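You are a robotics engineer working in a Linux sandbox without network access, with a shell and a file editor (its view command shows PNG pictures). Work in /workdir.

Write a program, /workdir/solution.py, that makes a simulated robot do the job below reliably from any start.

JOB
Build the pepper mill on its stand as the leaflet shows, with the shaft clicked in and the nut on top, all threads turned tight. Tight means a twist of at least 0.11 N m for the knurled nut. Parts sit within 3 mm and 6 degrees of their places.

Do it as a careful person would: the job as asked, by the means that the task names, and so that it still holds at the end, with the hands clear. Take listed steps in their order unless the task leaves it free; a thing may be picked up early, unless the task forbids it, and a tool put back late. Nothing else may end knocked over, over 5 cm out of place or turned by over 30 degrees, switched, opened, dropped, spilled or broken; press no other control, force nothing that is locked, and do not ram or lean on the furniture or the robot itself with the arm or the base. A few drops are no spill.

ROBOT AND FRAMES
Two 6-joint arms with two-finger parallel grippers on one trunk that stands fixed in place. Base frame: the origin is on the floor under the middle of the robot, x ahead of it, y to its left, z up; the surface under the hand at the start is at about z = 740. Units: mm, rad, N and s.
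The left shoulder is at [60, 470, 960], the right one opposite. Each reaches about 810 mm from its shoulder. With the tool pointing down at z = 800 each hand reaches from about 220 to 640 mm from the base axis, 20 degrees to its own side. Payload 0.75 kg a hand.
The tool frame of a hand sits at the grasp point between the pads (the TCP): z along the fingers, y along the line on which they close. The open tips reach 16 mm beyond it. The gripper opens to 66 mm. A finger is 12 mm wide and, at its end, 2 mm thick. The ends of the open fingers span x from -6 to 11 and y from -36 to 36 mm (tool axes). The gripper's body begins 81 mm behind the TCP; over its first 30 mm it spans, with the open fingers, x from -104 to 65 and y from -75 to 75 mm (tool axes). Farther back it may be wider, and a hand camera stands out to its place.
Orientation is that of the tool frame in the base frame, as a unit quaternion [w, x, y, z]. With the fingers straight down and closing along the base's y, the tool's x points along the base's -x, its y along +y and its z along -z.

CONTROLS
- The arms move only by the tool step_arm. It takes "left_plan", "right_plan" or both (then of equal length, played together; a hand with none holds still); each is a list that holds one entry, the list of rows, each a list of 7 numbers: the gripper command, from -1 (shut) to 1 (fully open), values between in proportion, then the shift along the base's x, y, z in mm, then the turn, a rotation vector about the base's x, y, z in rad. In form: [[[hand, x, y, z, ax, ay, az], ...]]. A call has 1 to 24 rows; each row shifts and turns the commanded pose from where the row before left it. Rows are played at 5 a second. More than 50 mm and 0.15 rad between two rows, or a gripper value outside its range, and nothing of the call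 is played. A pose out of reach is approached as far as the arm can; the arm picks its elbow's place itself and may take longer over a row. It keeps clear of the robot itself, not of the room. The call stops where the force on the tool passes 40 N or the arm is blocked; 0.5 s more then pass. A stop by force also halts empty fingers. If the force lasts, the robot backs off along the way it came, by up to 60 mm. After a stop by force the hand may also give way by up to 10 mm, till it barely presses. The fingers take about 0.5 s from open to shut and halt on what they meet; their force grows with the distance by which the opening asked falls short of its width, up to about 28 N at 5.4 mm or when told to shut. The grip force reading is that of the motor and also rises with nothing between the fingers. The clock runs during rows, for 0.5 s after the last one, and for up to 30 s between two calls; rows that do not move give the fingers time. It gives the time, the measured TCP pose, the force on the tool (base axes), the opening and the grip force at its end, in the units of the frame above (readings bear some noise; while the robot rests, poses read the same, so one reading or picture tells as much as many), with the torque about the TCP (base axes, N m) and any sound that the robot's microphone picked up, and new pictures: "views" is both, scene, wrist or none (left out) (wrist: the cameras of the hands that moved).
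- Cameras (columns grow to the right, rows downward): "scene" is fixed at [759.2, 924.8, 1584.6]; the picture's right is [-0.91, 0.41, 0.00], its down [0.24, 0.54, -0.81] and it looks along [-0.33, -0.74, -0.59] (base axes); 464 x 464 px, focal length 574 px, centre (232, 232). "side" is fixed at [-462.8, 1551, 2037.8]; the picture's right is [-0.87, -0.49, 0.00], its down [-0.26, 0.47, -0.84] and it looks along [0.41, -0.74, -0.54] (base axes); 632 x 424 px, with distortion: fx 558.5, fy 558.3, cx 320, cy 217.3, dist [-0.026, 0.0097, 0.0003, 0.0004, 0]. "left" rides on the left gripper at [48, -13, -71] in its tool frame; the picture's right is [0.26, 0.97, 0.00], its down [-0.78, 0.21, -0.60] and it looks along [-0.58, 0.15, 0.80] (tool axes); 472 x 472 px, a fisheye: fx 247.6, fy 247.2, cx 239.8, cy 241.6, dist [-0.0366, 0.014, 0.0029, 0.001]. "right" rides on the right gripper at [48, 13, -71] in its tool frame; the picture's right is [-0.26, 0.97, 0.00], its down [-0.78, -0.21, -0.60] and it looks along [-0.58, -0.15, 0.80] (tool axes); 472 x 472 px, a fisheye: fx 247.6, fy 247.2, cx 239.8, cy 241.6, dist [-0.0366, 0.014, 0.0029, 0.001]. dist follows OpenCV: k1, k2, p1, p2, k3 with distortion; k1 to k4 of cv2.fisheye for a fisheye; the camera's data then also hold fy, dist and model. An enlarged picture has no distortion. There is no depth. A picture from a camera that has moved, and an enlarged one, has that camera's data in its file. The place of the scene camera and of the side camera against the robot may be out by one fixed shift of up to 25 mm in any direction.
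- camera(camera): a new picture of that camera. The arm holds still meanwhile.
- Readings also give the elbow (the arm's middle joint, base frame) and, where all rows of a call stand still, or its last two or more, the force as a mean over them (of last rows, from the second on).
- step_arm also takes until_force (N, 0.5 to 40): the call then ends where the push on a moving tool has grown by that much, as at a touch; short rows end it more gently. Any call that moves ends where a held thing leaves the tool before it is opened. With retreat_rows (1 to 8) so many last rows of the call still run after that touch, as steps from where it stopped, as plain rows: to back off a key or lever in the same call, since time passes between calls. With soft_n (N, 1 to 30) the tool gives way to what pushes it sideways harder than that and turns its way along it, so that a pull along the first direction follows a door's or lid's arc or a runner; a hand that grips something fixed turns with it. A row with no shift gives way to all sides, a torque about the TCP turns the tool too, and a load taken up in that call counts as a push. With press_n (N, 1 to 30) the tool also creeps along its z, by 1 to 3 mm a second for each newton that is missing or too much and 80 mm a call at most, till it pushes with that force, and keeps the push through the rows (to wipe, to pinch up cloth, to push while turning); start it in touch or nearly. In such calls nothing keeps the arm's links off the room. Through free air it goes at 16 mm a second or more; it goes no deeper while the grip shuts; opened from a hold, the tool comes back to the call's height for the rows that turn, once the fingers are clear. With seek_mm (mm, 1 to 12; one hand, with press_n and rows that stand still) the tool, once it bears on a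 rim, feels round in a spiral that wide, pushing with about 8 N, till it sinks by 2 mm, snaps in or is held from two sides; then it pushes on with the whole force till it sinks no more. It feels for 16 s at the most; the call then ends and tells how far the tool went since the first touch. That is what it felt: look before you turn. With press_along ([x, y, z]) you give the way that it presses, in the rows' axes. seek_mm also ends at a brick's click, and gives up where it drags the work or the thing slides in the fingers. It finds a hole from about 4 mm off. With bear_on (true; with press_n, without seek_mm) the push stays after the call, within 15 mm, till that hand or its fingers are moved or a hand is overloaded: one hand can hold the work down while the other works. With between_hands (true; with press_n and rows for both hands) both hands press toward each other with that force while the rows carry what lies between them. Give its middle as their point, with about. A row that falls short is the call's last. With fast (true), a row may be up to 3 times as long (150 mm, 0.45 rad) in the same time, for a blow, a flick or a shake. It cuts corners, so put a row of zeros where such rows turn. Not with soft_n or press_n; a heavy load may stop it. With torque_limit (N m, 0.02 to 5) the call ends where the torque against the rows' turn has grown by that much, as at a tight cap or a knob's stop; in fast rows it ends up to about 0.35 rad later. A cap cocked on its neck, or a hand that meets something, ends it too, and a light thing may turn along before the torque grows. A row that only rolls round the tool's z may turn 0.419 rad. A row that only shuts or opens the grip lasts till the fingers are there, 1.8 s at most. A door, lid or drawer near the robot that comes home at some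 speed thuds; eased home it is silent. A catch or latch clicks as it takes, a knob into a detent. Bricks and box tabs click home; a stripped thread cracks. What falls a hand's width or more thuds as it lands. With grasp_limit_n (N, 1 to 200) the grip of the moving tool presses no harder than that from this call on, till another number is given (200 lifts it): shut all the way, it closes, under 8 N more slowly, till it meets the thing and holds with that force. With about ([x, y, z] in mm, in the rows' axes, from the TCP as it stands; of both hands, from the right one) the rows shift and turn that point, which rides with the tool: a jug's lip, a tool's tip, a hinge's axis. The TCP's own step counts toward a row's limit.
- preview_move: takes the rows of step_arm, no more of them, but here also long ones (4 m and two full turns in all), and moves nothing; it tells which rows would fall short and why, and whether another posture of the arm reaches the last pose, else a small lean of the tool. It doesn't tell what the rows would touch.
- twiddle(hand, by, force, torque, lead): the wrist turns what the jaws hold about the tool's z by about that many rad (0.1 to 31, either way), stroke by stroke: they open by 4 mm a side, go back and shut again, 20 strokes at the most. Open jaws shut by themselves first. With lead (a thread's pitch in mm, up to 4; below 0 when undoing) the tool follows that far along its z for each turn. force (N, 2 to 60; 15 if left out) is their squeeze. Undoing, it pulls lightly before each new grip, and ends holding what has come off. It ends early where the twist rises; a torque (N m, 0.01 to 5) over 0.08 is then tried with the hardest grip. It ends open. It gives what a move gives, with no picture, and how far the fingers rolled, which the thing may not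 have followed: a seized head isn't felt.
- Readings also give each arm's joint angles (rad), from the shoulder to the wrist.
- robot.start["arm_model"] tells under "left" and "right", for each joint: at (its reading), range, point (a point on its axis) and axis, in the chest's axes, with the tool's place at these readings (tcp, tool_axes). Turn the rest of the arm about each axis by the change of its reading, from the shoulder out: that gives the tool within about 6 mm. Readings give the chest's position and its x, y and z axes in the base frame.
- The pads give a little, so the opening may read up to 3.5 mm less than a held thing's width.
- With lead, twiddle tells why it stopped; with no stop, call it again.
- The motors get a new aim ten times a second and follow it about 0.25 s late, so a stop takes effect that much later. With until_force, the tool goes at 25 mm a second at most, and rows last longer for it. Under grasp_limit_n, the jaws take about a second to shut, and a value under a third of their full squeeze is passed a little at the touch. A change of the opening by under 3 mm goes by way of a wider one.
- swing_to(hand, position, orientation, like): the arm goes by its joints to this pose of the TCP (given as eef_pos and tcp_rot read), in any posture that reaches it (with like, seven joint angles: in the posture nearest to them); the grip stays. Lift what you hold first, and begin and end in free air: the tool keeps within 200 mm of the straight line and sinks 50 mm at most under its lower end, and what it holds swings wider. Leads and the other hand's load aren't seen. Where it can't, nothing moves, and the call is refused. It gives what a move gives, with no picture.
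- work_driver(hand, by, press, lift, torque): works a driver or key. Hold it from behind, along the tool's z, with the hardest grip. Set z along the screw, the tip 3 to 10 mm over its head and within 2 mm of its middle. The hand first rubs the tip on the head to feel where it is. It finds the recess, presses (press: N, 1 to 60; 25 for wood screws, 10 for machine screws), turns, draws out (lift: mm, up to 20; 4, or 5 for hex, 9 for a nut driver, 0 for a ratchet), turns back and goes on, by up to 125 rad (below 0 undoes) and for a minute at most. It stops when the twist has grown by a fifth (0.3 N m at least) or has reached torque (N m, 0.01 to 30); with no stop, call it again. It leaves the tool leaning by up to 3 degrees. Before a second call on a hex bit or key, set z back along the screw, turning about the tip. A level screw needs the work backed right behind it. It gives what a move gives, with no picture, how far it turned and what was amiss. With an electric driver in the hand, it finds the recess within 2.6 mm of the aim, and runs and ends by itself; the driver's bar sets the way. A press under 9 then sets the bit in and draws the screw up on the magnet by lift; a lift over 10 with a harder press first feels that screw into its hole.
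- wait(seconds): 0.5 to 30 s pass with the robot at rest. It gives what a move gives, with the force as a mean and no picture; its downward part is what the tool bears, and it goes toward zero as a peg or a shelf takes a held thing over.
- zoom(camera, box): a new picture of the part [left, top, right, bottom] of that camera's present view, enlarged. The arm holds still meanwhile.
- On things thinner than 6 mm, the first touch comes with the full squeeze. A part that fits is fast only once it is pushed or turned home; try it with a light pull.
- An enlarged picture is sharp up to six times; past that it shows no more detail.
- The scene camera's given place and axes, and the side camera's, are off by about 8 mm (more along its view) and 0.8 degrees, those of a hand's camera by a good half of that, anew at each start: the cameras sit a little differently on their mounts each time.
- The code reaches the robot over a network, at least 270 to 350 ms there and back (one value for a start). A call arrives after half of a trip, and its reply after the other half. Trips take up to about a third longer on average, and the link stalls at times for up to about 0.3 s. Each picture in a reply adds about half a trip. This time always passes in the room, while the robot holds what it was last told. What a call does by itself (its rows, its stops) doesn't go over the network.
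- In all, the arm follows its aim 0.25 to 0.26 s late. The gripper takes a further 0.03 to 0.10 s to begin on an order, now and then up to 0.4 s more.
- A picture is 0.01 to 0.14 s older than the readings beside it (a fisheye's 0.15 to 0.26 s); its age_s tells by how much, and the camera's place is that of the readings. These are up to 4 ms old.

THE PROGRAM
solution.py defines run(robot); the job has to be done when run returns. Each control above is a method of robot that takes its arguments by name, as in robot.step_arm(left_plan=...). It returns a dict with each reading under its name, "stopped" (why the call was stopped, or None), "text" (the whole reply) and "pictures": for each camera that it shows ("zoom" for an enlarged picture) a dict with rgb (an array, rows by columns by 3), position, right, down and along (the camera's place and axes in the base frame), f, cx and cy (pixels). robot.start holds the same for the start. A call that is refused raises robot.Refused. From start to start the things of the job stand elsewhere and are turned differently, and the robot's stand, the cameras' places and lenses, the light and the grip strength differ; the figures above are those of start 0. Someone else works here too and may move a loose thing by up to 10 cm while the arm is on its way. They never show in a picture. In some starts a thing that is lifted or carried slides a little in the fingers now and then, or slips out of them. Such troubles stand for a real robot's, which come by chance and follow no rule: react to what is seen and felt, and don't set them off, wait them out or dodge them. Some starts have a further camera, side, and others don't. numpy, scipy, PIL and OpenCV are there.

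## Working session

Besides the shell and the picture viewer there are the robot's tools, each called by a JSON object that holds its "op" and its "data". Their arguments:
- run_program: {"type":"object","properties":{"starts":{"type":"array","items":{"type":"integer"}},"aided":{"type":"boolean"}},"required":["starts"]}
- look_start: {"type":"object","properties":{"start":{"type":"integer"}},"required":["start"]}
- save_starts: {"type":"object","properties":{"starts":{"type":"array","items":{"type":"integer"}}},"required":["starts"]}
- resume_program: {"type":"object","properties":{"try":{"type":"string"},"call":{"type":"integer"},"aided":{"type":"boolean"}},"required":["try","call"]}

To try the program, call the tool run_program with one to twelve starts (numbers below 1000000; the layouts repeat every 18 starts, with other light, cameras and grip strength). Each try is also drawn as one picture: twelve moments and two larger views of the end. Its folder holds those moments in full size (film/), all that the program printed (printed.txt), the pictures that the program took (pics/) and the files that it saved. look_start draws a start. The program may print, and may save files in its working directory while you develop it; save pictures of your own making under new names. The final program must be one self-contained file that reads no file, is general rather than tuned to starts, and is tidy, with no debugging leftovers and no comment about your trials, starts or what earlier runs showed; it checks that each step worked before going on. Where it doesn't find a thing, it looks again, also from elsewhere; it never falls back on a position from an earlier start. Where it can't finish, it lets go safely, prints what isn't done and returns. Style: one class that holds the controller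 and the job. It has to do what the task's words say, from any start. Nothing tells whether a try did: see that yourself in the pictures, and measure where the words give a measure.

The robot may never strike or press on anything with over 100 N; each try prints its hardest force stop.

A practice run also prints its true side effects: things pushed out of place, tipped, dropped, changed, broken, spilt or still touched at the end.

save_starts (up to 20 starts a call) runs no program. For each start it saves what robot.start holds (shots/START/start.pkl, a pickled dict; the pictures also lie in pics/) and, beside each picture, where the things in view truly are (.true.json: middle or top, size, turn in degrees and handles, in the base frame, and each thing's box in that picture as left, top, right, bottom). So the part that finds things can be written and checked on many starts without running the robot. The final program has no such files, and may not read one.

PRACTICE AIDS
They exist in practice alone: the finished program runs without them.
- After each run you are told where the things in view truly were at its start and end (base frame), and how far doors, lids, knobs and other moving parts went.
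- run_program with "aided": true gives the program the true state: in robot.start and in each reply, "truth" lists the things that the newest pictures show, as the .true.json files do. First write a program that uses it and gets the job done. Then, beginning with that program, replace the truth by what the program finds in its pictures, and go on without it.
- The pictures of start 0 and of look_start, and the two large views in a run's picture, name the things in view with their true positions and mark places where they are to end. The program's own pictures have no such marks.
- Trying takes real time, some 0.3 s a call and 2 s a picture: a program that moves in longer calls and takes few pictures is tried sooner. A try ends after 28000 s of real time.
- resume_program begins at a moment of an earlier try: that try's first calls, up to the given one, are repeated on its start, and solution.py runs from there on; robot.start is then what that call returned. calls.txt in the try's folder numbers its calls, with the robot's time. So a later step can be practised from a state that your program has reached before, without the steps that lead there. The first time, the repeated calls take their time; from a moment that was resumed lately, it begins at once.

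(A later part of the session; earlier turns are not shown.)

{"op": "run_program", "data": {"starts": [61,85,73,60,63,64,66,68,69,71]}}

```text
start 61: the program ran to its end; ended at 962 s after 537 calls; force stops 0; side effects: none; picture: runs/036_start61/film.png
truly, at the start (base frame, mm): mill stand middle [448.0, 75.0, 751.0], turned 26.0 degrees; grinding ring middle [360.0, -72.0, 747.0], turned 160.0 degrees; mill spring middle [647.0, -283.0, 751.0], turned -111.0 degrees; mill foot middle [441.0, 593.0, 760.0], turned -37.0 degrees; mill band middle [458.0, 378.0, 759.0], turned 91.0 degrees; mill waist middle [557.0, 240.0, 771.0], turned -80.0 degrees; mill window middle [633.0, 549.0, 754.0], turned 42.0 degrees; mill shoulder middle [535.0, 324.0, 765.0], turned 1.0 degrees; guide bush middle [637.0, -69.0, 748.0], turned -14.0 degrees; drive plate middle [589.0, -265.0, 756.0], turned -63.0 degrees; mill head middle [636.0, 115.0, 763.0], turned 85.0 degrees; mill shaft middle [271.0, -139.0, 735.0], turned -83.0 degrees; knurled nut middle [628.0, -363.0, 749.0], turned -22.0 degrees; mill works board middle [505.0, -210.0, 751.0], turned -90.0 degrees; mill body board middle [505.0, 410.0, 745.0], turned -90.0 degrees
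truly, at the end (base frame, mm): mill stand middle [448.0, 75.0, 751.0], turned 26.0 degrees; grinding ring middle [448.0, 76.0, 773.0], turned 147.0 degrees; mill spring middle [448.0, 76.0, 791.0], turned -89.0 degrees; mill foot middle [448.0, 75.0, 787.0], turned 62.0 degrees; mill band middle [449.0, 76.0, 812.0], turned 91.0 degrees; mill waist middle [449.0, 75.0, 841.0], turned -108.0 degrees; mill window middle [633.0, 549.0, 754.0], turned 42.0 degrees; mill shoulder middle [535.0, 324.0, 765.0], turned 1.0 degrees; guide bush middle [637.0, -69.0, 748.0], turned -14.0 degrees; drive plate middle [589.0, -265.0, 756.0], turned -63.0 degrees; mill head middle [636.0, 115.0, 763.0], turned 85.0 degrees; mill shaft middle [448.0, 75.0, 862.0], turned -64.0 degrees; knurled nut middle [628.0, -363.0, 749.0], turned -22.0 degrees; checked napkin middle [461.0, -582.0, 755.0], its own corners [[486.0, -549.0, 741.0], [522.0, -675.0, 741.0], [487.0, -539.0, 749.0], [402.0, -487.0, 741.0]], 31% lying open; mill body board middle [505.0, 410.0, 745.0], turned -90.0 degrees
Setback with the shaft: the shaft is not in the fingers.
The shaft is on after 503 s.
The ring is on after 564 s.
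The spring is on after 635 s.
The foot is on after 707 s.
The band is on after 758 s.
The waist is on after 820 s.
Setback with the window: no grip on the window is within reach.
Setback with the window: no grip on the window is within reach.
Setback with the window: no grip on the window is within reach.
Setback with the window: no grip on the window is within reach.
Setback with the window: no grip on the window is within reach.
Not done: the window is not in its place (no grip on the window is within reach). Still to put on: window, shoulder, bush, plate, head, nut. The nut may not be tight.

start 85: the program ran to its end; ended at 1791 s after 1130 calls; force stops 0; side effects: none; picture: runs/036_start85/film.png
truly, at the start (base frame, mm): mill stand middle [581.0, -103.0, 751.0], turned 107.0 degrees; grinding ring middle [390.0, -404.0, 757.0], turned 61.0 degrees; mill spring middle [317.0, -354.0, 751.0], turned 63.0 degrees; mill foot middle [365.0, 232.0, 760.0], turned -149.0 degrees; mill band middle [316.0, -3.0, 749.0], turned -58.0 degrees; mill waist middle [596.0, 297.0, 775.0], turned 147.0 degrees; mill window middle [594.0, 178.0, 761.0], turned 27.0 degrees; mill shoulder middle [352.0, -156.0, 755.0], turned -10.0 degrees; guide bush middle [325.0, -539.0, 748.0], turned 75.0 degrees; drive plate middle [341.0, -235.0, 746.0], turned 147.0 degrees; mill head middle [469.0, 225.0, 773.0], turned -170.0 degrees; mill shaft middle [592.0, -531.0, 850.0], turned -102.0 degrees; knurled nut middle [587.0, -378.0, 749.0], turned 161.0 degrees; mill body board middle [494.0, 202.0, 745.0], turned -100.0 degrees; mill works board middle [455.0, -460.0, 751.0], turned -90.0 degrees
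truly, at the end (base frame, mm): mill stand middle [581.0, -103.0, 751.0], turned 106.0 degrees; grinding ring middle [581.0, -104.0, 773.0], turned -37.0 degrees; mill spring middle [581.0, -103.0, 791.0], turned -79.0 degrees; mill foot middle [582.0, -103.0, 787.0], turned -7.0 degrees; mill band middle [582.0, -104.0, 812.0], turned -121.0 degrees; mill waist middle [582.0, -104.0, 841.0], turned 70.0 degrees; mill window middle [582.0, -104.0, 875.0], turned -111.0 degrees; mill shoulder middle [582.0, -104.0, 900.0], turned -105.0 degrees; guide bush middle [581.0, -104.0, 915.0], turned -75.0 degrees; drive plate middle [581.0, -103.0, 929.0], turned -78.0 degrees; mill head middle [581.0, -104.0, 938.0], turned 149.0 degrees; mill shaft middle [581.0, -103.0, 862.0], turned -168.0 degrees; knurled nut middle [581.0, -103.0, 969.0], turned 179.0 degrees; mill works board middle [455.0, -460.0, 751.0], turned -90.0 degrees
The shaft is on after 212 s.
The ring is on after 279 s.
The spring is on after 342 s.
The foot is on after 453 s.
Setback with the band: the band is no longer there.
The band is on after 545 s.
The waist is on after 653 s.
Setback with the window: the window cannot be set down in this grip.
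Setback with the window: the window is not seen in the fingers.
The window is on after 888 s.
The shoulder is on after 946 s.
The bush is on after 1018 s.
The plate is on after 1096 s.
The head is on after 1242 s.
The nut is on after 1345 s.
The mill is built, its nut is tight and its shaft is clicked in.

start 73: the program ran to its end; ended at 1704 s after 1080 calls; force stops 0; side effects: none; picture: runs/036_start73/film.png
truly, at the start (base frame, mm): mill stand middle [379.0, -143.0, 751.0], turned 7.0 degrees; grinding ring middle [319.0, -363.0, 755.0], turned 129.0 degrees; mill spring middle [262.0, -175.0, 751.0], turned 166.0 degrees; mill foot middle [367.0, 237.0, 770.0], turned 122.0 degrees; mill band middle [343.0, -21.0, 749.0], turned 9.0 degrees; mill waist middle [516.0, -133.0, 765.0], turned -143.0 degrees; mill window middle [450.0, 366.0, 762.0], turned -157.0 degrees; mill shoulder middle [531.0, 106.0, 761.0], turned 94.0 degrees; guide bush middle [429.0, -393.0, 758.0], turned 52.0 degrees; drive plate middle [453.0, -285.0, 756.0], turned 147.0 degrees; mill head middle [558.0, 246.0, 768.0], turned 68.0 degrees; mill shaft middle [310.0, -464.0, 850.0], turned -5.0 degrees; knurled nut middle [266.0, -358.0, 749.0], turned 170.0 degrees; mill body board middle [441.0, 203.0, 745.0], turned -100.0 degrees
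truly, at the end (base frame, mm): mill stand middle [380.0, -141.0, 751.0], turned 7.0 degrees; grinding ring middle [434.0, -210.0, 786.0], turned 29.0 degrees; mill spring middle [433.0, -209.0, 784.0], turned -142.0 degrees; mill foot middle [429.0, -201.0, 788.0], turned 32.0 degrees; mill band middle [445.0, -224.0, 773.0], turned 27.0 degrees; mill waist middle [461.0, -248.0, 768.0], turned -153.0 degrees; mill window middle [481.0, -283.0, 777.0], turned 33.0 degrees; mill shoulder middle [498.0, -313.0, 775.0], turned 23.0 degrees; guide bush middle [506.0, -329.0, 770.0], turned 41.0 degrees; drive plate middle [524.0, -360.0, 765.0], turned -143.0 degrees; mill head middle [474.0, -98.0, 763.0], turned -169.0 degrees; mill shaft middle [467.0, -265.0, 778.0], turned -159.0 degrees; knurled nut middle [266.0, -358.0, 749.0], turned 170.0 degrees; mill works board middle [416.0, -424.0, 751.0], turned -89.0 degrees
The shaft is on after 211 s.
The ring is on after 270 s.
The spring is on after 332 s.
The foot is on after 399 s.
The band is on after 544 s.
The waist is on after 608 s.
The window is on after 682 s.
The shoulder is on after 748 s.
The bush is on after 810 s.
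The plate is on after 881 s.
Setback with the head: the head is nowhere to be found.
Setback with the head: the head is not in the fingers.
Setback with the head: the head does not go home.
Setback with the head: the head is nowhere to be found.
Not done: the head is not in its place (the head is nowhere to be found). Still to put on: head, nut. The nut may not be tight.

start 60: the program ran to its end; ended at 1509 s after 951 calls; force stops 0; side effects: none; picture: runs/036_start60/film.png
truly, at the start (base frame, mm): mill stand middle [582.0, -17.0, 751.0], turned -94.0 degrees; grinding ring middle [587.0, -392.0, 747.0], turned -136.0 degrees; mill spring middle [500.0, -539.0, 751.0], turned -62.0 degrees; mill foot middle [493.0, 304.0, 770.0], turned -168.0 degrees; mill band middle [314.0, 369.0, 749.0], turned 65.0 degrees; mill waist middle [494.0, 394.0, 775.0], turned 75.0 degrees; mill window middle [330.0, 186.0, 754.0], turned 160.0 degrees; mill shoulder middle [312.0, -3.0, 755.0], turned 154.0 degrees; guide bush middle [326.0, -505.0, 748.0], turned 8.0 degrees; drive plate middle [485.0, -310.0, 756.0], turned -86.0 degrees; mill head middle [587.0, 308.0, 763.0], turned -13.0 degrees; mill shaft middle [498.0, -201.0, 860.0], turned -127.0 degrees; knurled nut middle [308.0, -150.0, 749.0], turned -39.0 degrees; mill body board middle [455.0, 260.0, 745.0], turned -90.0 degrees; mill works board middle [459.0, -330.0, 751.0], turned -90.0 degrees
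truly, at the end (base frame, mm): mill stand middle [582.0, -17.0, 751.0], turned -94.0 degrees; grinding ring middle [581.0, -18.0, 773.0], turned -164.0 degrees; mill spring middle [581.0, -17.0, 791.0], turned -95.0 degrees; mill foot middle [582.0, -19.0, 787.0], turned -104.0 degrees; mill band middle [583.0, -19.0, 812.0], turned 169.0 degrees; mill waist middle [583.0, -18.0, 841.0], turned 99.0 degrees; mill window middle [583.0, -18.0, 875.0], turned 69.0 degrees; mill shoulder middle [583.0, -18.0, 900.0], turned 81.0 degrees; guide bush middle [582.0, -18.0, 915.0], turned -107.0 degrees; drive plate middle [581.0, -17.0, 929.0], turned -8.0 degrees; mill head middle [582.0, -18.0, 938.0], turned 6.0 degrees; mill shaft middle [582.0, -17.0, 862.0], turned -98.0 degrees; knurled nut middle [582.0, -17.0, 969.0], turned 42.0 degrees; mill works board middle [459.0, -330.0, 751.0], turned -90.0 degrees; checked napkin middle [411.0, -732.0, 755.0], its own corners [[436.0, -699.0, 741.0], [472.0, -825.0, 741.0], [437.0, -689.0, 749.0], [352.0, -637.0, 741.0]], 31% lying open; mill body board middle [455.0, 260.0, 745.0], turned -90.0 degrees
The shaft is on after 241 s.
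The ring is on after 309 s.
The spring is on after 374 s.
The foot is on after 458 s.
The band is on after 521 s.
The waist is on after 583 s.
The window is on after 642 s.
The shoulder is on after 717 s.
The bush is on after 793 s.
The plate is on after 868 s.
The head is on after 962 s.
The nut is on after 1028 s.
The mill is built, its nut is tight and its shaft is clicked in.

start 63: the program ran to its end; ended at 1276 s after 788 calls; force stops 0; side effects: none; picture: runs/036_start63/film.png
truly, at the start (base frame, mm): mill stand middle [356.0, -65.0, 751.0], turned -178.0 degrees; grinding ring middle [317.0, -310.0, 747.0], turned 126.0 degrees; mill spring middle [427.0, -538.0, 751.0], turned 179.0 degrees; mill foot middle [501.0, 439.0, 760.0], turned -165.0 degrees; mill band middle [306.0, 141.0, 749.0], turned 5.0 degrees; mill waist middle [389.0, 98.0, 772.0], turned 144.0 degrees; mill window middle [594.0, 165.0, 754.0], turned 160.0 degrees; mill shoulder middle [589.0, 299.0, 755.0], turned 78.0 degrees; guide bush middle [563.0, -151.0, 748.0], turned -64.0 degrees; drive plate middle [465.0, -201.0, 756.0], turned 174.0 degrees; mill head middle [593.0, 56.0, 763.0], turned -134.0 degrees; mill shaft middle [587.0, -365.0, 850.0], turned -128.0 degrees; knurled nut middle [392.0, 30.0, 749.0], turned -152.0 degrees; mill body board middle [455.0, 260.0, 745.0], turned -90.0 degrees
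truly, at the end (base frame, mm): mill stand middle [357.0, -65.0, 751.0], turned -178.0 degrees; grinding ring middle [357.0, -64.0, 773.0], turned 59.0 degrees; mill spring middle [358.0, -65.0, 791.0], turned -151.0 degrees; mill foot middle [358.0, -65.0, 787.0], turned 153.0 degrees; mill band middle [358.0, -65.0, 812.0], turned -168.0 degrees; mill waist middle [359.0, -64.0, 841.0], turned 146.0 degrees; mill window middle [359.0, -64.0, 875.0], turned 120.0 degrees; mill shoulder middle [358.0, -64.0, 900.0], turned 7.0 degrees; guide bush middle [357.0, -65.0, 915.0], turned 42.0 degrees; drive plate middle [357.0, -65.0, 929.0], turned -92.0 degrees; mill head middle [357.0, -65.0, 938.0], turned -147.0 degrees; mill shaft middle [357.0, -65.0, 862.0], turned -2.0 degrees; knurled nut middle [357.0, -65.0, 969.0], turned -122.0 degrees; mill works board middle [430.0, -347.0, 751.0], turned -92.0 degrees; checked napkin middle [411.0, -732.0, 755.0], its own corners [[436.0, -699.0, 741.0], [472.0, -825.0, 741.0], [437.0, -689.0, 749.0], [352.0, -637.0, 741.0]], 31% lying open; mill body board middle [455.0, 260.0, 745.0], turned -90.0 degrees
The shaft is on after 208 s.
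The ring is on after 276 s.
The spring is on after 341 s.
The foot is on after 404 s.
The band is on after 471 s.
The waist is on after 542 s.
The window is on after 602 s.
The shoulder is on after 672 s.
The bush is on after 750 s.
The plate is on after 815 s.
The head is on after 878 s.
The nut is on after 942 s.
The mill is built, its nut is tight and its shaft is clicked in.

start 64: the program ran to its end; ended at 1285 s after 785 calls; force stops 0; side effects: none; picture: runs/036_start64/film.png
truly, at the start (base frame, mm): mill stand middle [363.0, 36.0, 751.0], turned -90.0 degrees; grinding ring middle [484.0, -244.0, 757.0], turned 149.0 degrees; mill spring middle [326.0, -331.0, 751.0], turned 6.0 degrees; mill foot middle [559.0, 448.0, 767.0], turned 78.0 degrees; mill band middle [470.0, 497.0, 759.0], turned 80.0 degrees; mill waist middle [521.0, -29.0, 765.0], turned 56.0 degrees; mill window middle [320.0, 303.0, 754.0], turned -168.0 degrees; mill shoulder middle [382.0, 551.0, 755.0], turned 64.0 degrees; guide bush middle [579.0, -209.0, 748.0], turned 13.0 degrees; drive plate middle [320.0, -383.0, 746.0], turned 29.0 degrees; mill head middle [341.0, 396.0, 767.0], turned -101.0 degrees; mill shaft middle [327.0, -205.0, 850.0], turned 63.0 degrees; knurled nut middle [402.0, 151.0, 749.0], turned -26.0 degrees; mill body board middle [456.0, 356.0, 745.0], turned -90.0 degrees; mill works board middle [447.0, -238.0, 751.0], turned -90.0 degrees
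truly, at the end (base frame, mm): mill stand middle [363.0, 36.0, 751.0], turned -90.0 degrees; grinding ring middle [363.0, 36.0, 773.0], turned -56.0 degrees; mill spring middle [363.0, 36.0, 791.0], turned 101.0 degrees; mill foot middle [363.0, 36.0, 787.0], turned 31.0 degrees; mill band middle [363.0, 36.0, 812.0], turned -166.0 degrees; mill waist middle [363.0, 36.0, 841.0], turned -10.0 degrees; mill window middle [364.0, 36.0, 875.0], turned 14.0 degrees; mill shoulder middle [363.0, 36.0, 900.0], turned 133.0 degrees; guide bush middle [364.0, 36.0, 915.0], turned 66.0 degrees; drive plate middle [363.0, 36.0, 929.0], turned -92.0 degrees; mill head middle [364.0, 36.0, 938.0], turned -15.0 degrees; mill shaft middle [363.0, 36.0, 862.0], turned -2.0 degrees; knurled nut middle [363.0, 36.0, 969.0], turned -39.0 degrees; checked napkin middle [411.0, -632.0, 755.0], its own corners [[436.0, -599.0, 741.0], [472.0, -725.0, 741.0], [437.0, -589.0, 749.0], [352.0, -537.0, 741.0]], 31% lying open; mill body board middle [456.0, 356.0, 745.0], turned -90.0 degrees
The shaft is on after 208 s.
The ring is on after 270 s.
The spring is on after 333 s.
The foot is on after 415 s.
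The band is on after 480 s.
The waist is on after 544 s.
The window is on after 607 s.
The shoulder is on after 666 s.
The bush is on after 746 s.
The plate is on after 820 s.
The head is on after 885 s.
The nut is on after 950 s.
The mill is built, its nut is tight and its shaft is clicked in.

start 66: the program ran to its end; ended at 1669 s after 1000 calls; force stops 0; side effects: none; picture: runs/036_start66/film.png
truly, at the start (base frame, mm): mill stand middle [553.0, 77.0, 751.0], turned 88.0 degrees; grinding ring middle [350.0, -31.0, 747.0], turned 67.0 degrees; mill spring middle [435.0, -22.0, 751.0], turned 81.0 degrees; mill foot middle [591.0, 226.0, 760.0], turned -38.0 degrees; mill band middle [432.0, 392.0, 759.0], turned -169.0 degrees; mill waist middle [344.0, 110.0, 765.0], turned 25.0 degrees; mill window middle [585.0, 392.0, 754.0], turned -32.0 degrees; mill shoulder middle [465.0, 251.0, 763.0], turned -13.0 degrees; guide bush middle [494.0, -284.0, 758.0], turned 142.0 degrees; drive plate middle [300.0, -297.0, 746.0], turned -130.0 degrees; mill head middle [320.0, 442.0, 763.0], turned -107.0 degrees; mill shaft middle [556.0, -404.0, 850.0], turned -47.0 degrees; knurled nut middle [362.0, -253.0, 759.0], turned -65.0 degrees; mill body board middle [455.0, 410.0, 745.0], turned -90.0 degrees; mill works board middle [450.0, -246.0, 751.0], turned -87.0 degrees
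truly, at the end (base frame, mm): mill stand middle [555.0, 78.0, 751.0], turned 86.0 degrees; grinding ring middle [556.0, 78.0, 773.0], turned 89.0 degrees; mill spring middle [556.0, 78.0, 791.0], turned 94.0 degrees; mill foot middle [557.0, 78.0, 787.0], turned -152.0 degrees; mill band middle [557.0, 78.0, 812.0], turned -131.0 degrees; mill waist middle [557.0, 77.0, 841.0], turned -122.0 degrees; mill window middle [557.0, 77.0, 875.0], turned -133.0 degrees; mill shoulder middle [556.0, 78.0, 900.0], turned 38.0 degrees; guide bush middle [556.0, 78.0, 915.0], turned 95.0 degrees; drive plate middle [556.0, 78.0, 929.0], turned -7.0 degrees; mill head middle [555.0, 78.0, 938.0], turned 56.0 degrees; mill shaft middle [555.0, 78.0, 862.0], turned -7.0 degrees; knurled nut middle [555.0, 78.0, 969.0], turned -20.0 degrees; checked napkin middle [411.0, -582.0, 755.0], its own corners [[436.0, -549.0, 741.0], [472.0, -675.0, 741.0], [437.0, -539.0, 749.0], [352.0, -487.0, 741.0]], 31% lying open; mill body board middle [455.0, 410.0, 745.0], turned -90.0 degrees
The shaft is on after 289 s.
The ring is on after 351 s.
The spring is on after 440 s.
The foot is on after 515 s.
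The band is on after 586 s.
The waist is on after 656 s.
The window is on after 793 s.
The shoulder is on after 858 s.
The bush is on after 989 s.
The plate is on after 1081 s.
The head is on after 1154 s.
The nut is on after 1240 s.
The mill is built, its nut is tight and its shaft is clicked in.

start 68: the program ran to its end; ended at 1333 s after 806 calls; force stops 0; side effects: none; picture: runs/036_start68/film.png
truly, at the start (base frame, mm): mill stand middle [371.0, 41.0, 751.0], turned -157.0 degrees; grinding ring middle [407.0, -401.0, 757.0], turned 148.0 degrees; mill spring middle [585.0, -379.0, 751.0], turned 4.0 degrees; mill foot middle [496.0, 362.0, 770.0], turned -15.0 degrees; mill band middle [314.0, 267.0, 749.0], turned -47.0 degrees; mill waist middle [437.0, 165.0, 765.0], turned -174.0 degrees; mill window middle [587.0, 442.0, 754.0], turned -155.0 degrees; mill shoulder middle [586.0, 270.0, 755.0], turned -159.0 degrees; guide bush middle [544.0, -157.0, 755.0], turned 39.0 degrees; drive plate middle [459.0, -398.0, 756.0], turned 175.0 degrees; mill head middle [439.0, 278.0, 773.0], turned 169.0 degrees; mill shaft middle [313.0, -209.0, 850.0], turned 0.0 degrees; knurled nut middle [432.0, -131.0, 759.0], turned 10.0 degrees; mill works board middle [446.0, -253.0, 751.0], turned -90.0 degrees; mill body board middle [455.0, 360.0, 745.0], turned -90.0 degrees; pepper mill leaflet middle [795.0, 20.0, 873.0], turned -93.0 degrees
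truly, at the end (base frame, mm): mill stand middle [371.0, 41.0, 751.0], turned -157.0 degrees; grinding ring middle [372.0, 41.0, 773.0], turned -7.0 degrees; mill spring middle [372.0, 41.0, 791.0], turned 35.0 degrees; mill foot middle [371.0, 40.0, 787.0], turned 112.0 degrees; mill band middle [372.0, 40.0, 812.0], turned 104.0 degrees; mill waist middle [372.0, 40.0, 841.0], turned 180.0 degrees; mill window middle [372.0, 40.0, 875.0], turned 149.0 degrees; mill shoulder middle [372.0, 41.0, 900.0], turned 167.0 degrees; guide bush middle [371.0, 41.0, 915.0], turned 32.0 degrees; drive plate middle [371.0, 41.0, 929.0], turned 20.0 degrees; mill head middle [371.0, 41.0, 938.0], turned -134.0 degrees; mill shaft middle [371.0, 41.0, 862.0], turned -70.0 degrees; knurled nut middle [371.0, 41.0, 969.0], turned -77.0 degrees; checked napkin middle [411.0, -632.0, 755.0], its own corners [[436.0, -598.0, 741.0], [472.0, -725.0, 741.0], [437.0, -589.0, 749.0], [352.0, -537.0, 741.0]], 31% lying open; mill body board middle [455.0, 360.0, 745.0], turned -90.0 degrees; mill works board middle [446.0, -253.0, 751.0], turned -90.0 degrees
The shaft is on after 220 s.
The ring is on after 292 s.
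The spring is on after 363 s.
The foot is on after 437 s.
The band is on after 503 s.
The waist is on after 562 s.
The window is on after 623 s.
The shoulder is on after 683 s.
The bush is on after 762 s.
The plate is on after 842 s.
The head is on after 915 s.
The nut is on after 980 s.
The mill is built, its nut is tight and its shaft is clicked in.

start 69: the program ran to its end; ended at 1393 s after 857 calls; force stops 0; side effects: none; picture: runs/036_start69/film.png
truly, at the start (base frame, mm): mill stand middle [464.0, 58.0, 751.0], turned -101.0 degrees; grinding ring middle [304.0, -453.0, 757.0], turned -11.0 degrees; mill spring middle [405.0, -112.0, 751.0], turned -118.0 degrees; mill foot middle [567.0, 421.0, 766.0], turned -132.0 degrees; mill band middle [343.0, 329.0, 755.0], turned -36.0 degrees; mill waist middle [573.0, 221.0, 765.0], turned 24.0 degrees; mill window middle [471.0, 498.0, 754.0], turned 90.0 degrees; mill shoulder middle [325.0, -84.0, 755.0], turned -162.0 degrees; guide bush middle [288.0, -211.0, 748.0], turned 22.0 degrees; drive plate middle [350.0, -195.0, 756.0], turned -138.0 degrees; mill head middle [310.0, 206.0, 763.0], turned -107.0 degrees; mill shaft middle [426.0, -321.0, 860.0], turned -172.0 degrees; knurled nut middle [399.0, -216.0, 759.0], turned -114.0 degrees; mill body board middle [455.0, 310.0, 745.0], turned -90.0 degrees; mill works board middle [389.0, -344.0, 751.0], turned -95.0 degrees
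truly, at the end (base frame, mm): mill stand middle [464.0, 58.0, 751.0], turned -101.0 degrees; grinding ring middle [464.0, 59.0, 773.0], turned 138.0 degrees; mill spring middle [464.0, 59.0, 791.0], turned 139.0 degrees; mill foot middle [465.0, 60.0, 787.0], turned 77.0 degrees; mill band middle [465.0, 59.0, 812.0], turned 146.0 degrees; mill waist middle [464.0, 58.0, 841.0], turned -97.0 degrees; mill window middle [464.0, 58.0, 875.0], turned 132.0 degrees; mill shoulder middle [464.0, 58.0, 900.0], turned 75.0 degrees; guide bush middle [464.0, 58.0, 915.0], turned -100.0 degrees; drive plate middle [464.0, 58.0, 929.0], turned -14.0 degrees; mill head middle [464.0, 58.0, 938.0], turned 2.0 degrees; mill shaft middle [464.0, 58.0, 862.0], turned -15.0 degrees; knurled nut middle [464.0, 58.0, 969.0], turned 109.0 degrees; mill works board middle [389.0, -344.0, 751.0], turned -95.0 degrees; checked napkin middle [411.0, -682.0, 755.0], its own corners [[436.0, -649.0, 741.0], [472.0, -775.0, 741.0], [437.0, -639.0, 749.0], [352.0, -587.0, 741.0]], 31% lying open; mill body board middle [455.0, 310.0, 745.0], turned -90.0 degrees
The shaft is on after 232 s.
The ring is on after 295 s.
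The spring is on after 361 s.
The foot is on after 434 s.
The band is on after 498 s.
The waist is on after 567 s.
The window is on after 630 s.
The shoulder is on after 706 s.
The bush is on after 781 s.
The plate is on after 856 s.
The head is on after 925 s.
The nut is on after 997 s.
The mill is built, its nut is tight and its shaft is clicked in.

start 71: the program ran to its end; ended at 1474 s after 895 calls; force stops 0; side effects: none; picture: runs/036_start71/film.png
truly, at the start (base frame, mm): mill stand middle [471.0, 14.0, 751.0], turned 176.0 degrees; grinding ring middle [567.0, -453.0, 747.0], turned -109.0 degrees; mill spring middle [519.0, -267.0, 761.0], turned 32.0 degrees; mill foot middle [390.0, 506.0, 760.0], turned -98.0 degrees; mill band middle [314.0, 13.0, 749.0], turned 1.0 degrees; mill waist middle [540.0, 140.0, 770.0], turned 157.0 degrees; mill window middle [330.0, 341.0, 754.0], turned -15.0 degrees; mill shoulder middle [392.0, 234.0, 765.0], turned -26.0 degrees; guide bush middle [324.0, -414.0, 748.0], turned 35.0 degrees; drive plate middle [576.0, -214.0, 746.0], turned 32.0 degrees; mill head middle [522.0, 269.0, 773.0], turned 147.0 degrees; mill shaft middle [334.0, -148.0, 850.0], turned -78.0 degrees; knurled nut middle [460.0, 108.0, 749.0], turned -9.0 degrees; mill body board middle [447.0, 306.0, 745.0], turned -91.0 degrees; mill works board middle [455.0, -310.0, 751.0], turned -90.0 degrees
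truly, at the end (base frame, mm): mill stand middle [471.0, 15.0, 751.0], turned 176.0 degrees; grinding ring middle [470.0, 16.0, 773.0], turned 11.0 degrees; mill spring middle [471.0, 16.0, 791.0], turned 88.0 degrees; mill foot middle [471.0, 15.0, 787.0], turned 11.0 degrees; mill band middle [471.0, 15.0, 812.0], turned 36.0 degrees; mill waist middle [471.0, 16.0, 841.0], turned 64.0 degrees; mill window middle [471.0, 15.0, 875.0], turned 144.0 degrees; mill shoulder middle [471.0, 15.0, 900.0], turned 31.0 degrees; guide bush middle [470.0, 15.0, 915.0], turned -144.0 degrees; drive plate middle [470.0, 15.0, 929.0], turned 83.0 degrees; mill head middle [470.0, 15.0, 938.0], turned 170.0 degrees; mill shaft middle [471.0, 15.0, 862.0], turned -97.0 degrees; knurled nut middle [471.0, 15.0, 969.0], turned -23.0 degrees; checked napkin middle [411.0, -682.0, 755.0], its own corners [[436.0, -649.0, 741.0], [472.0, -775.0, 741.0], [437.0, -639.0, 749.0], [352.0, -587.0, 741.0]], 31% lying open; mill body board middle [447.0, 306.0, 745.0], turned -91.0 degrees; mill works board middle [455.0, -310.0, 751.0], turned -90.0 degrees
The shaft is on after 304 s.
The ring is on after 372 s.
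The spring is on after 436 s.
The foot is on after 508 s.
The band is on after 579 s.
The waist is on after 652 s.
The window is on after 728 s.
The shoulder is on after 790 s.
The bush is on after 858 s.
The plate is on after 922 s.
The head is on after 989 s.
The nut is on after 1046 s.
The mill is built, its nut is tight and its shaft is clicked in.
```

View /workdir/runs/036_start73/film.png

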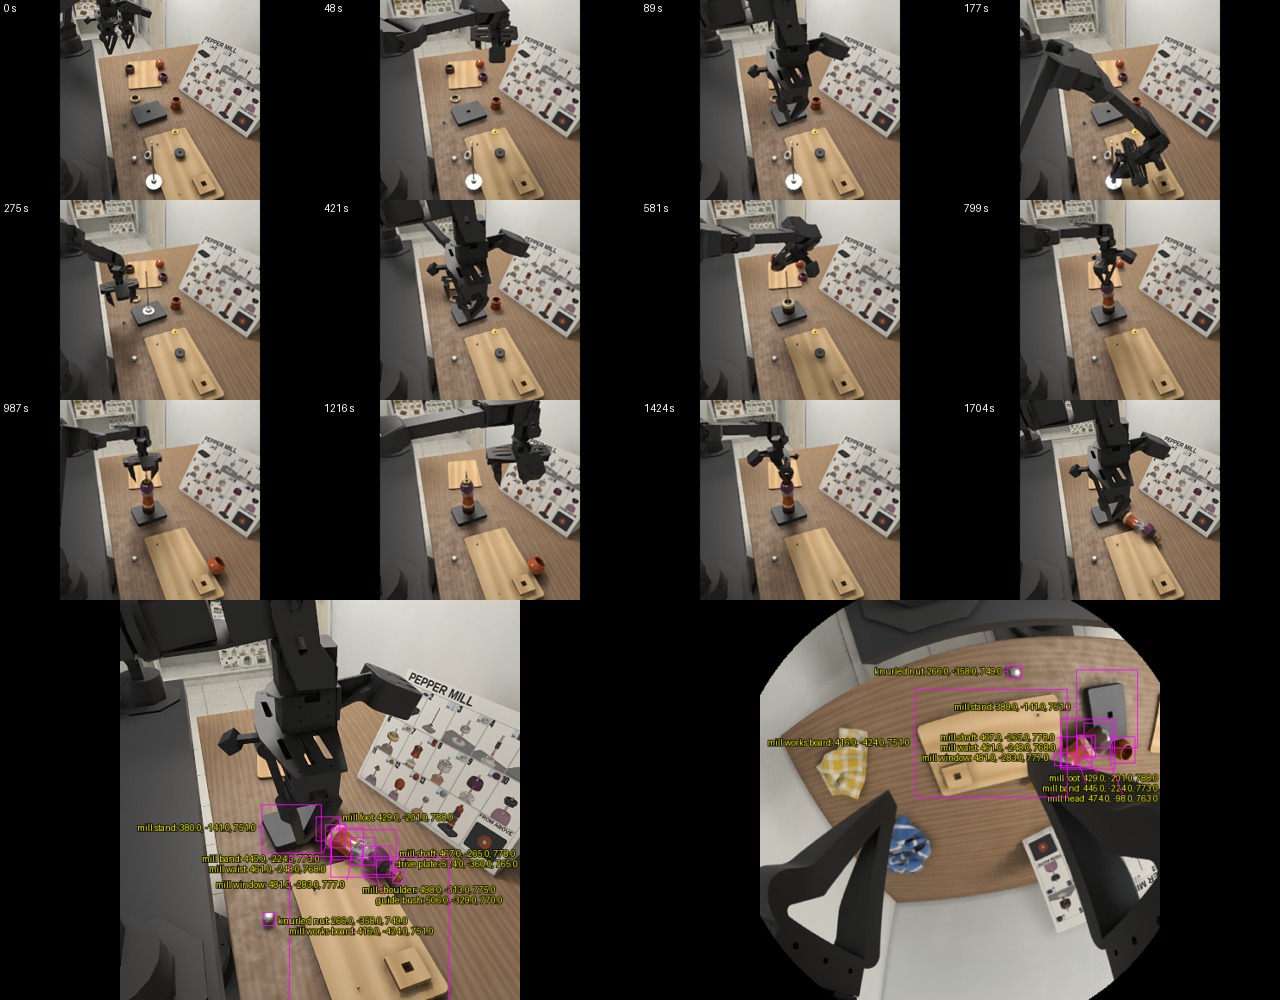

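```bash
cd /workdir; ls runs/036_start73 runs/036_start73/film; ls runs/036_start73/pics | wc -l; ls runs/036_start73/pics | tail -130 | grep png | tr '\n' ' '; head -5 runs/036_start73/calls.txt | cut -c1-300
```

```text
runs/036_start73:
calls.txt
film
film.png
pics
printed.txt
solution.py

runs/036_start73/film:
00_0s.png
01_48s.png
02_89s.png
03_177s.png
04_275s.png
05_421s.png
06_581s.png
07_799s.png
08_987s.png
09_1216s.png
10_1424s.png
11_1704s.png
560
757_zoom.png 761_zoom.png 763_zoom.png 766_zoom.png 769_zoom.png 771_zoom.png 775_zoom.png 778_zoom.png 780_zoom.png 783_zoom.png 785_zoom.png 788_zoom.png 794_zoom.png 796_zoom.png 798_zoom.png 802_zoom.png 804_zoom.png 807_zoom.png 810_zoom.png 812_zoom.png 816_zoom.png 819_zoom.png 821_zoom.png 824_zoom.png 826_zoom.png 829_zoom.png 835_zoom.png 837_zoom.png 839_zoom.png 843_zoom.png 845_zoom.png 848_zoom.png 851_zoom.png 853_zoom.png 858_zoom.png 864_zoom.png 867_zoom.png 869_zoom.png 870_zoom.png 887_zoom.png 890_zoom.png 893_zoom.png 896_zoom.png 898_zoom.png 900_zoom.png 902_zoom.png 904_zoom.png 906_zoom.png 908_zoom.png 910_zoom.png 912_zoom.png 914_zoom.png 921_zoom.png 930_zoom.png 934_zoom.png 936_zoom.png 937_zoom.png 967_zoom.png 969_zoom.png 974_zoom.png 980_zoom.png 986_zoom.png 988_zoom.png 993_zoom.png 999_zoom.png 1 0.9 s step_arm
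2 2.6 s swing_to
3 4.2 s swing_to
4 5.3 s step_arm
5 6.9 s swing_to
```

```bash
cd /workdir && cat > dev/sheet.py <<'EOF'
import sys,os,re,cv2,numpy as np
run,a,b=sys.argv[1],float(sys.argv[2]),float(sys.argv[3]); cols=int(sys.argv[4]) if len(sys.argv)>4 else 8; size=int(sys.argv[5]) if len(sys.argv)>5 else 190
R='/workdir/runs/'+run
T={int(l.split()[0]):float(l.split()[1]) for l in open(R+'/calls.txt')}
F=sorted((int(f.split('_')[0]),f) for f in os.listdir(R+'/pics') if f.endswith('.png'))
ims=[]
for n,f in F:
    t=T.get(n,0)
    if a<=t<=b:
        im=cv2.resize(cv2.imread(R+'/pics/'+f),(size,size),interpolation=cv2.INTER_AREA)
        cv2.putText(im,'%d %.0fs'%(n,t),(3,14),0,0.5,(0,0,0),3); cv2.putText(im,'%d %.0fs'%(n,t),(3,14),0,0.5,(0,255,255),1); ims.append(im)
print(len(ims))
while len(ims)%cols: ims.append(np.zeros_like(ims[0]))
cv2.imwrite('/workdir/v/a.png',np.vstack([np.hstack(ims[i:i+cols]) for i in range(0,len(ims),cols)]))
EOF
python3 dev/sheet.py 036_start73 875 1040 6 230; awk '$2>875 && $2<1000' runs/036_start73/calls.txt | awk '{printf "%s:%s:%s ", $1,$2,substr($4,1,4)}'; ls runs/036_start73/pics | tail -3; cat runs/036_start73/pics/999_zoom.json
```

```text
21
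561:876.2:swin 562:877.8:step 563:878.1:zoom 564:879.8:swin 565:881.3:swin 566:881.6:zoom 567:884.6:swin 568:886.1:swin 569:887.7:swin 570:889.4:swin 571:889.7:zoom 572:891.5:swin 573:893.0:swin 574:893.3:zoom 575:898.5:swin 576:899.7:step 577:900.7:step 578:901.1:zoom 579:902.8:step 580:905.5:step 581:906.5:step 582:908.0:step 583:909.7:step 584:910.0:zoom 585:912.2:swin 586:913.8:swin 587:915.2:swin 588:915.6:zoom 589:918.2:step 590:918.6:zoom 591:919.5:zoom 592:921.9:step 593:922.9:step 594:924.0:step 595:927.3:step 596:930.0:step 597:931.4:step 598:937.1:step 599:939.6:step 600:941.4:step 601:943.3:step 602:945.4:step 603:946.4:step 604:947.9:step 605:949.9:step 606:951.4:swin 607:951.7:zoom 608:953.9:swin 609:955.8:swin 610:957.7:swin 611:959.6:swin 612:960.0:zoom 613:962.2:swin 614:962.6:zoom 615:964.7:swin 616:966.6:swin 617:968.4:swin 618:970.2:swin 619:970.5:zoom 620:974.4:swin 621:976.0:swin 622:977.5:swin 623:979.1:swin 624:980.9:swin 625:982.4:swin 626:982.7:zoom 627:984.3:swin 628:986.2:swin 629:986.5:zoom 630:991.3:swin 631:991.6:zoom 632:993.2:swin 633:993.5:zoom 634:995.1:swin 635:995.5:zoom 636:998.1:swin 637:999.9:swin 993_zoom.png
999_zoom.json
999_zoom.png
{"position": [280.6, -82.8, 938.6], "right": [-0.1361, -0.9698, 0.2025], "down": [-0.9906, 0.1319, -0.0341], "along": [0.0064, -0.2052, -0.9787], "f": 421.6, "cx": 255.0, "cy": 476.3, "age_s": 0.203}
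```

View /workdir/v/a.png

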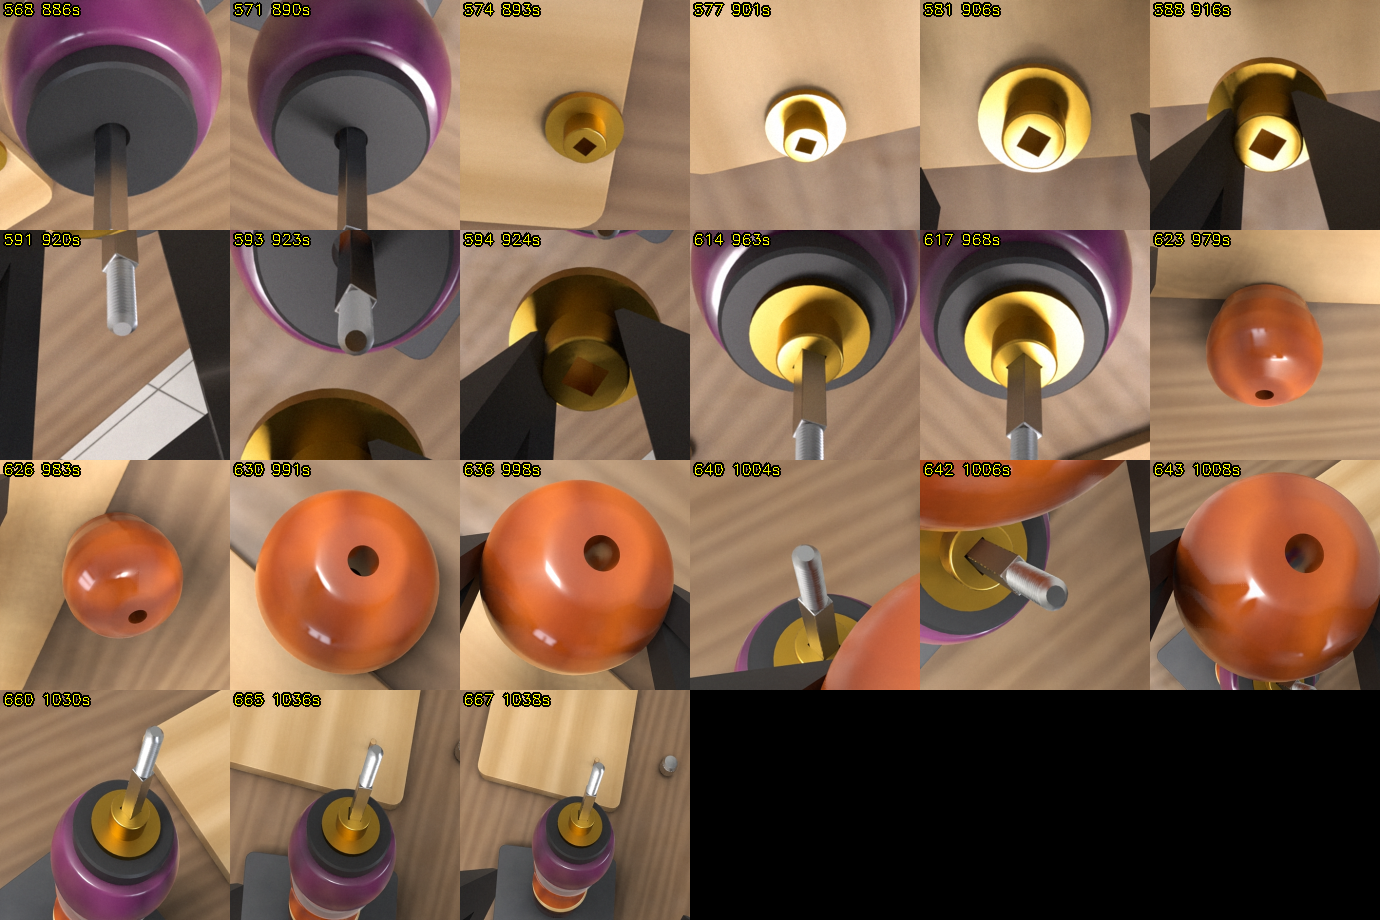

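```bash
cd /workdir && cat > dev/sheet.py <<'EOF'
import sys,os,re,cv2,numpy as np
run,a,b=sys.argv[1],float(sys.argv[2]),float(sys.argv[3]); cols=int(sys.argv[4]) if len(sys.argv)>4 else 8; size=int(sys.argv[5]) if len(sys.argv)>5 else 190
R='/workdir/runs/'+run
C=[(int(l.split()[0]),float(l.split()[1])) for l in open(R+'/calls.txt') if l.split()[3] in('zoom','camera')]
F=sorted((int(f.split('_')[0]),f) for f in os.listdir(R+'/pics') if f.endswith('.png') and int(f.split('_')[0])>0)
print(len(C),len(F))
ims=[]
for (c,t),(n,f) in zip(C,F):
    if a<=t<=b:
        im=cv2.resize(cv2.imread(R+'/pics/'+f),(size,size),interpolation=cv2.INTER_AREA)
        for col,w in(((0,0,0),3),((0,255,255),1)): cv2.putText(im,'c%d p%d %.0fs'%(c,n,t),(3,14),0,0.42,col,w)
        ims.append(im)
print(len(ims))
while len(ims)%cols: ims.append(np.zeros_like(ims[0]))
cv2.imwrite('/workdir/v/a.png',np.vstack([np.hstack(ims[i:i+cols]) for i in range(0,len(ims),cols)]))
EOF
python3 dev/sheet.py 036_start73 960 1600 12 140; awk '$2>1270 && $2<1560' runs/036_start73/calls.txt | awk '{printf "%s:%.0f:%s ", $1,$2,substr($4,1,2)}'
```

```text
276 276
115
819:1271:st 820:1272:st 821:1275:st 822:1277:wa 823:1278:st 824:1279:st 825:1282:st 826:1283:sw 827:1284:sw 828:1285:zo 829:1286:sw 830:1288:sw 831:1288:zo 832:1290:sw 833:1292:sw 834:1292:zo 835:1294:sw 836:1295:sw 837:1295:zo 838:1298:sw 839:1298:zo 840:1300:sw 841:1300:zo 842:1304:sw 843:1304:zo 844:1306:sw 845:1306:zo 846:1311:sw 847:1311:zo 848:1313:sw 849:1313:zo 850:1315:sw 851:1315:zo 852:1319:sw 853:1320:zo 854:1322:sw 855:1322:zo 856:1327:sw 857:1329:sw 858:1331:sw 859:1333:sw 860:1334:st 861:1335:st 862:1335:zo 863:1337:st 864:1339:st 865:1340:st 866:1342:st 867:1343:st 868:1344:st 869:1346:st 870:1347:st 871:1348:zo 872:1350:sw 873:1352:sw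 874:1352:zo 875:1354:st 876:1355:zo 877:1356:zo 878:1358:st 879:1359:st 880:1360:st 881:1361:st 882:1362:st 883:1363:st 884:1364:st 885:1366:st 886:1366:st 887:1368:st 888:1371:st 889:1377:st 890:1378:st 891:1381:st 892:1382:st 893:1388:st 894:1389:st 895:1395:st 896:1396:st 897:1399:st 898:1404:st 899:1407:st 900:1413:st 901:1416:st 902:1421:st 903:1424:st 904:1427:st 905:1428:sw 906:1428:zo 907:1430:st 908:1431:zo 909:1433:sw 910:1435:sw 911:1437:sw 912:1439:sw 913:1439:zo 914:1441:sw 915:1442:sw 916:1444:sw 917:1446:sw 918:1448:sw 919:1448:zo 920:1451:sw 921:1453:sw 922:1454:sw 923:1456:sw 924:1458:sw 925:1458:zo 926:1460:st 927:1461:zo 928:1463:sw 929:1465:sw 930:1467:sw 931:1469:sw 932:1469:zo 933:1470:sw 934:1472:sw 935:1474:sw 936:1476:sw 937:1477:sw 938:1478:zo 939:1481:sw 940:1482:sw 941:1484:sw 942:1486:sw 943:1488:sw 944:1488:zo 945:1490:st 946:1490:zo 947:1493:sw 948:1495:sw 949:1496:sw 950:1498:sw 951:1498:zo 952:1500:sw 953:1502:sw 954:1504:sw 955:1506:sw 956:1506:zo 957:1509:sw 958:1511:sw 959:1512:sw 960:1514:wa 961:1516:sw 962:1517:sw 963:1519:sw 964:1519:zo 965:1521:sw 966:1523:sw 967:1526:st 968:1527:st 969:1528:st 970:1530:st 971:1532:sw 972:1534:sw 973:1534:zo 974:1536:sw 975:1538:sw 976:1539:sw 977:1541:sw 978:1541:zo 979:1546:sw 980:1546:zo 981:1548:sw 982:1548:zo 983:1550:sw 984:1550:zo 985:1556:sw 986:1557:zo 987:1559:sw 988:1559:zo 
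```

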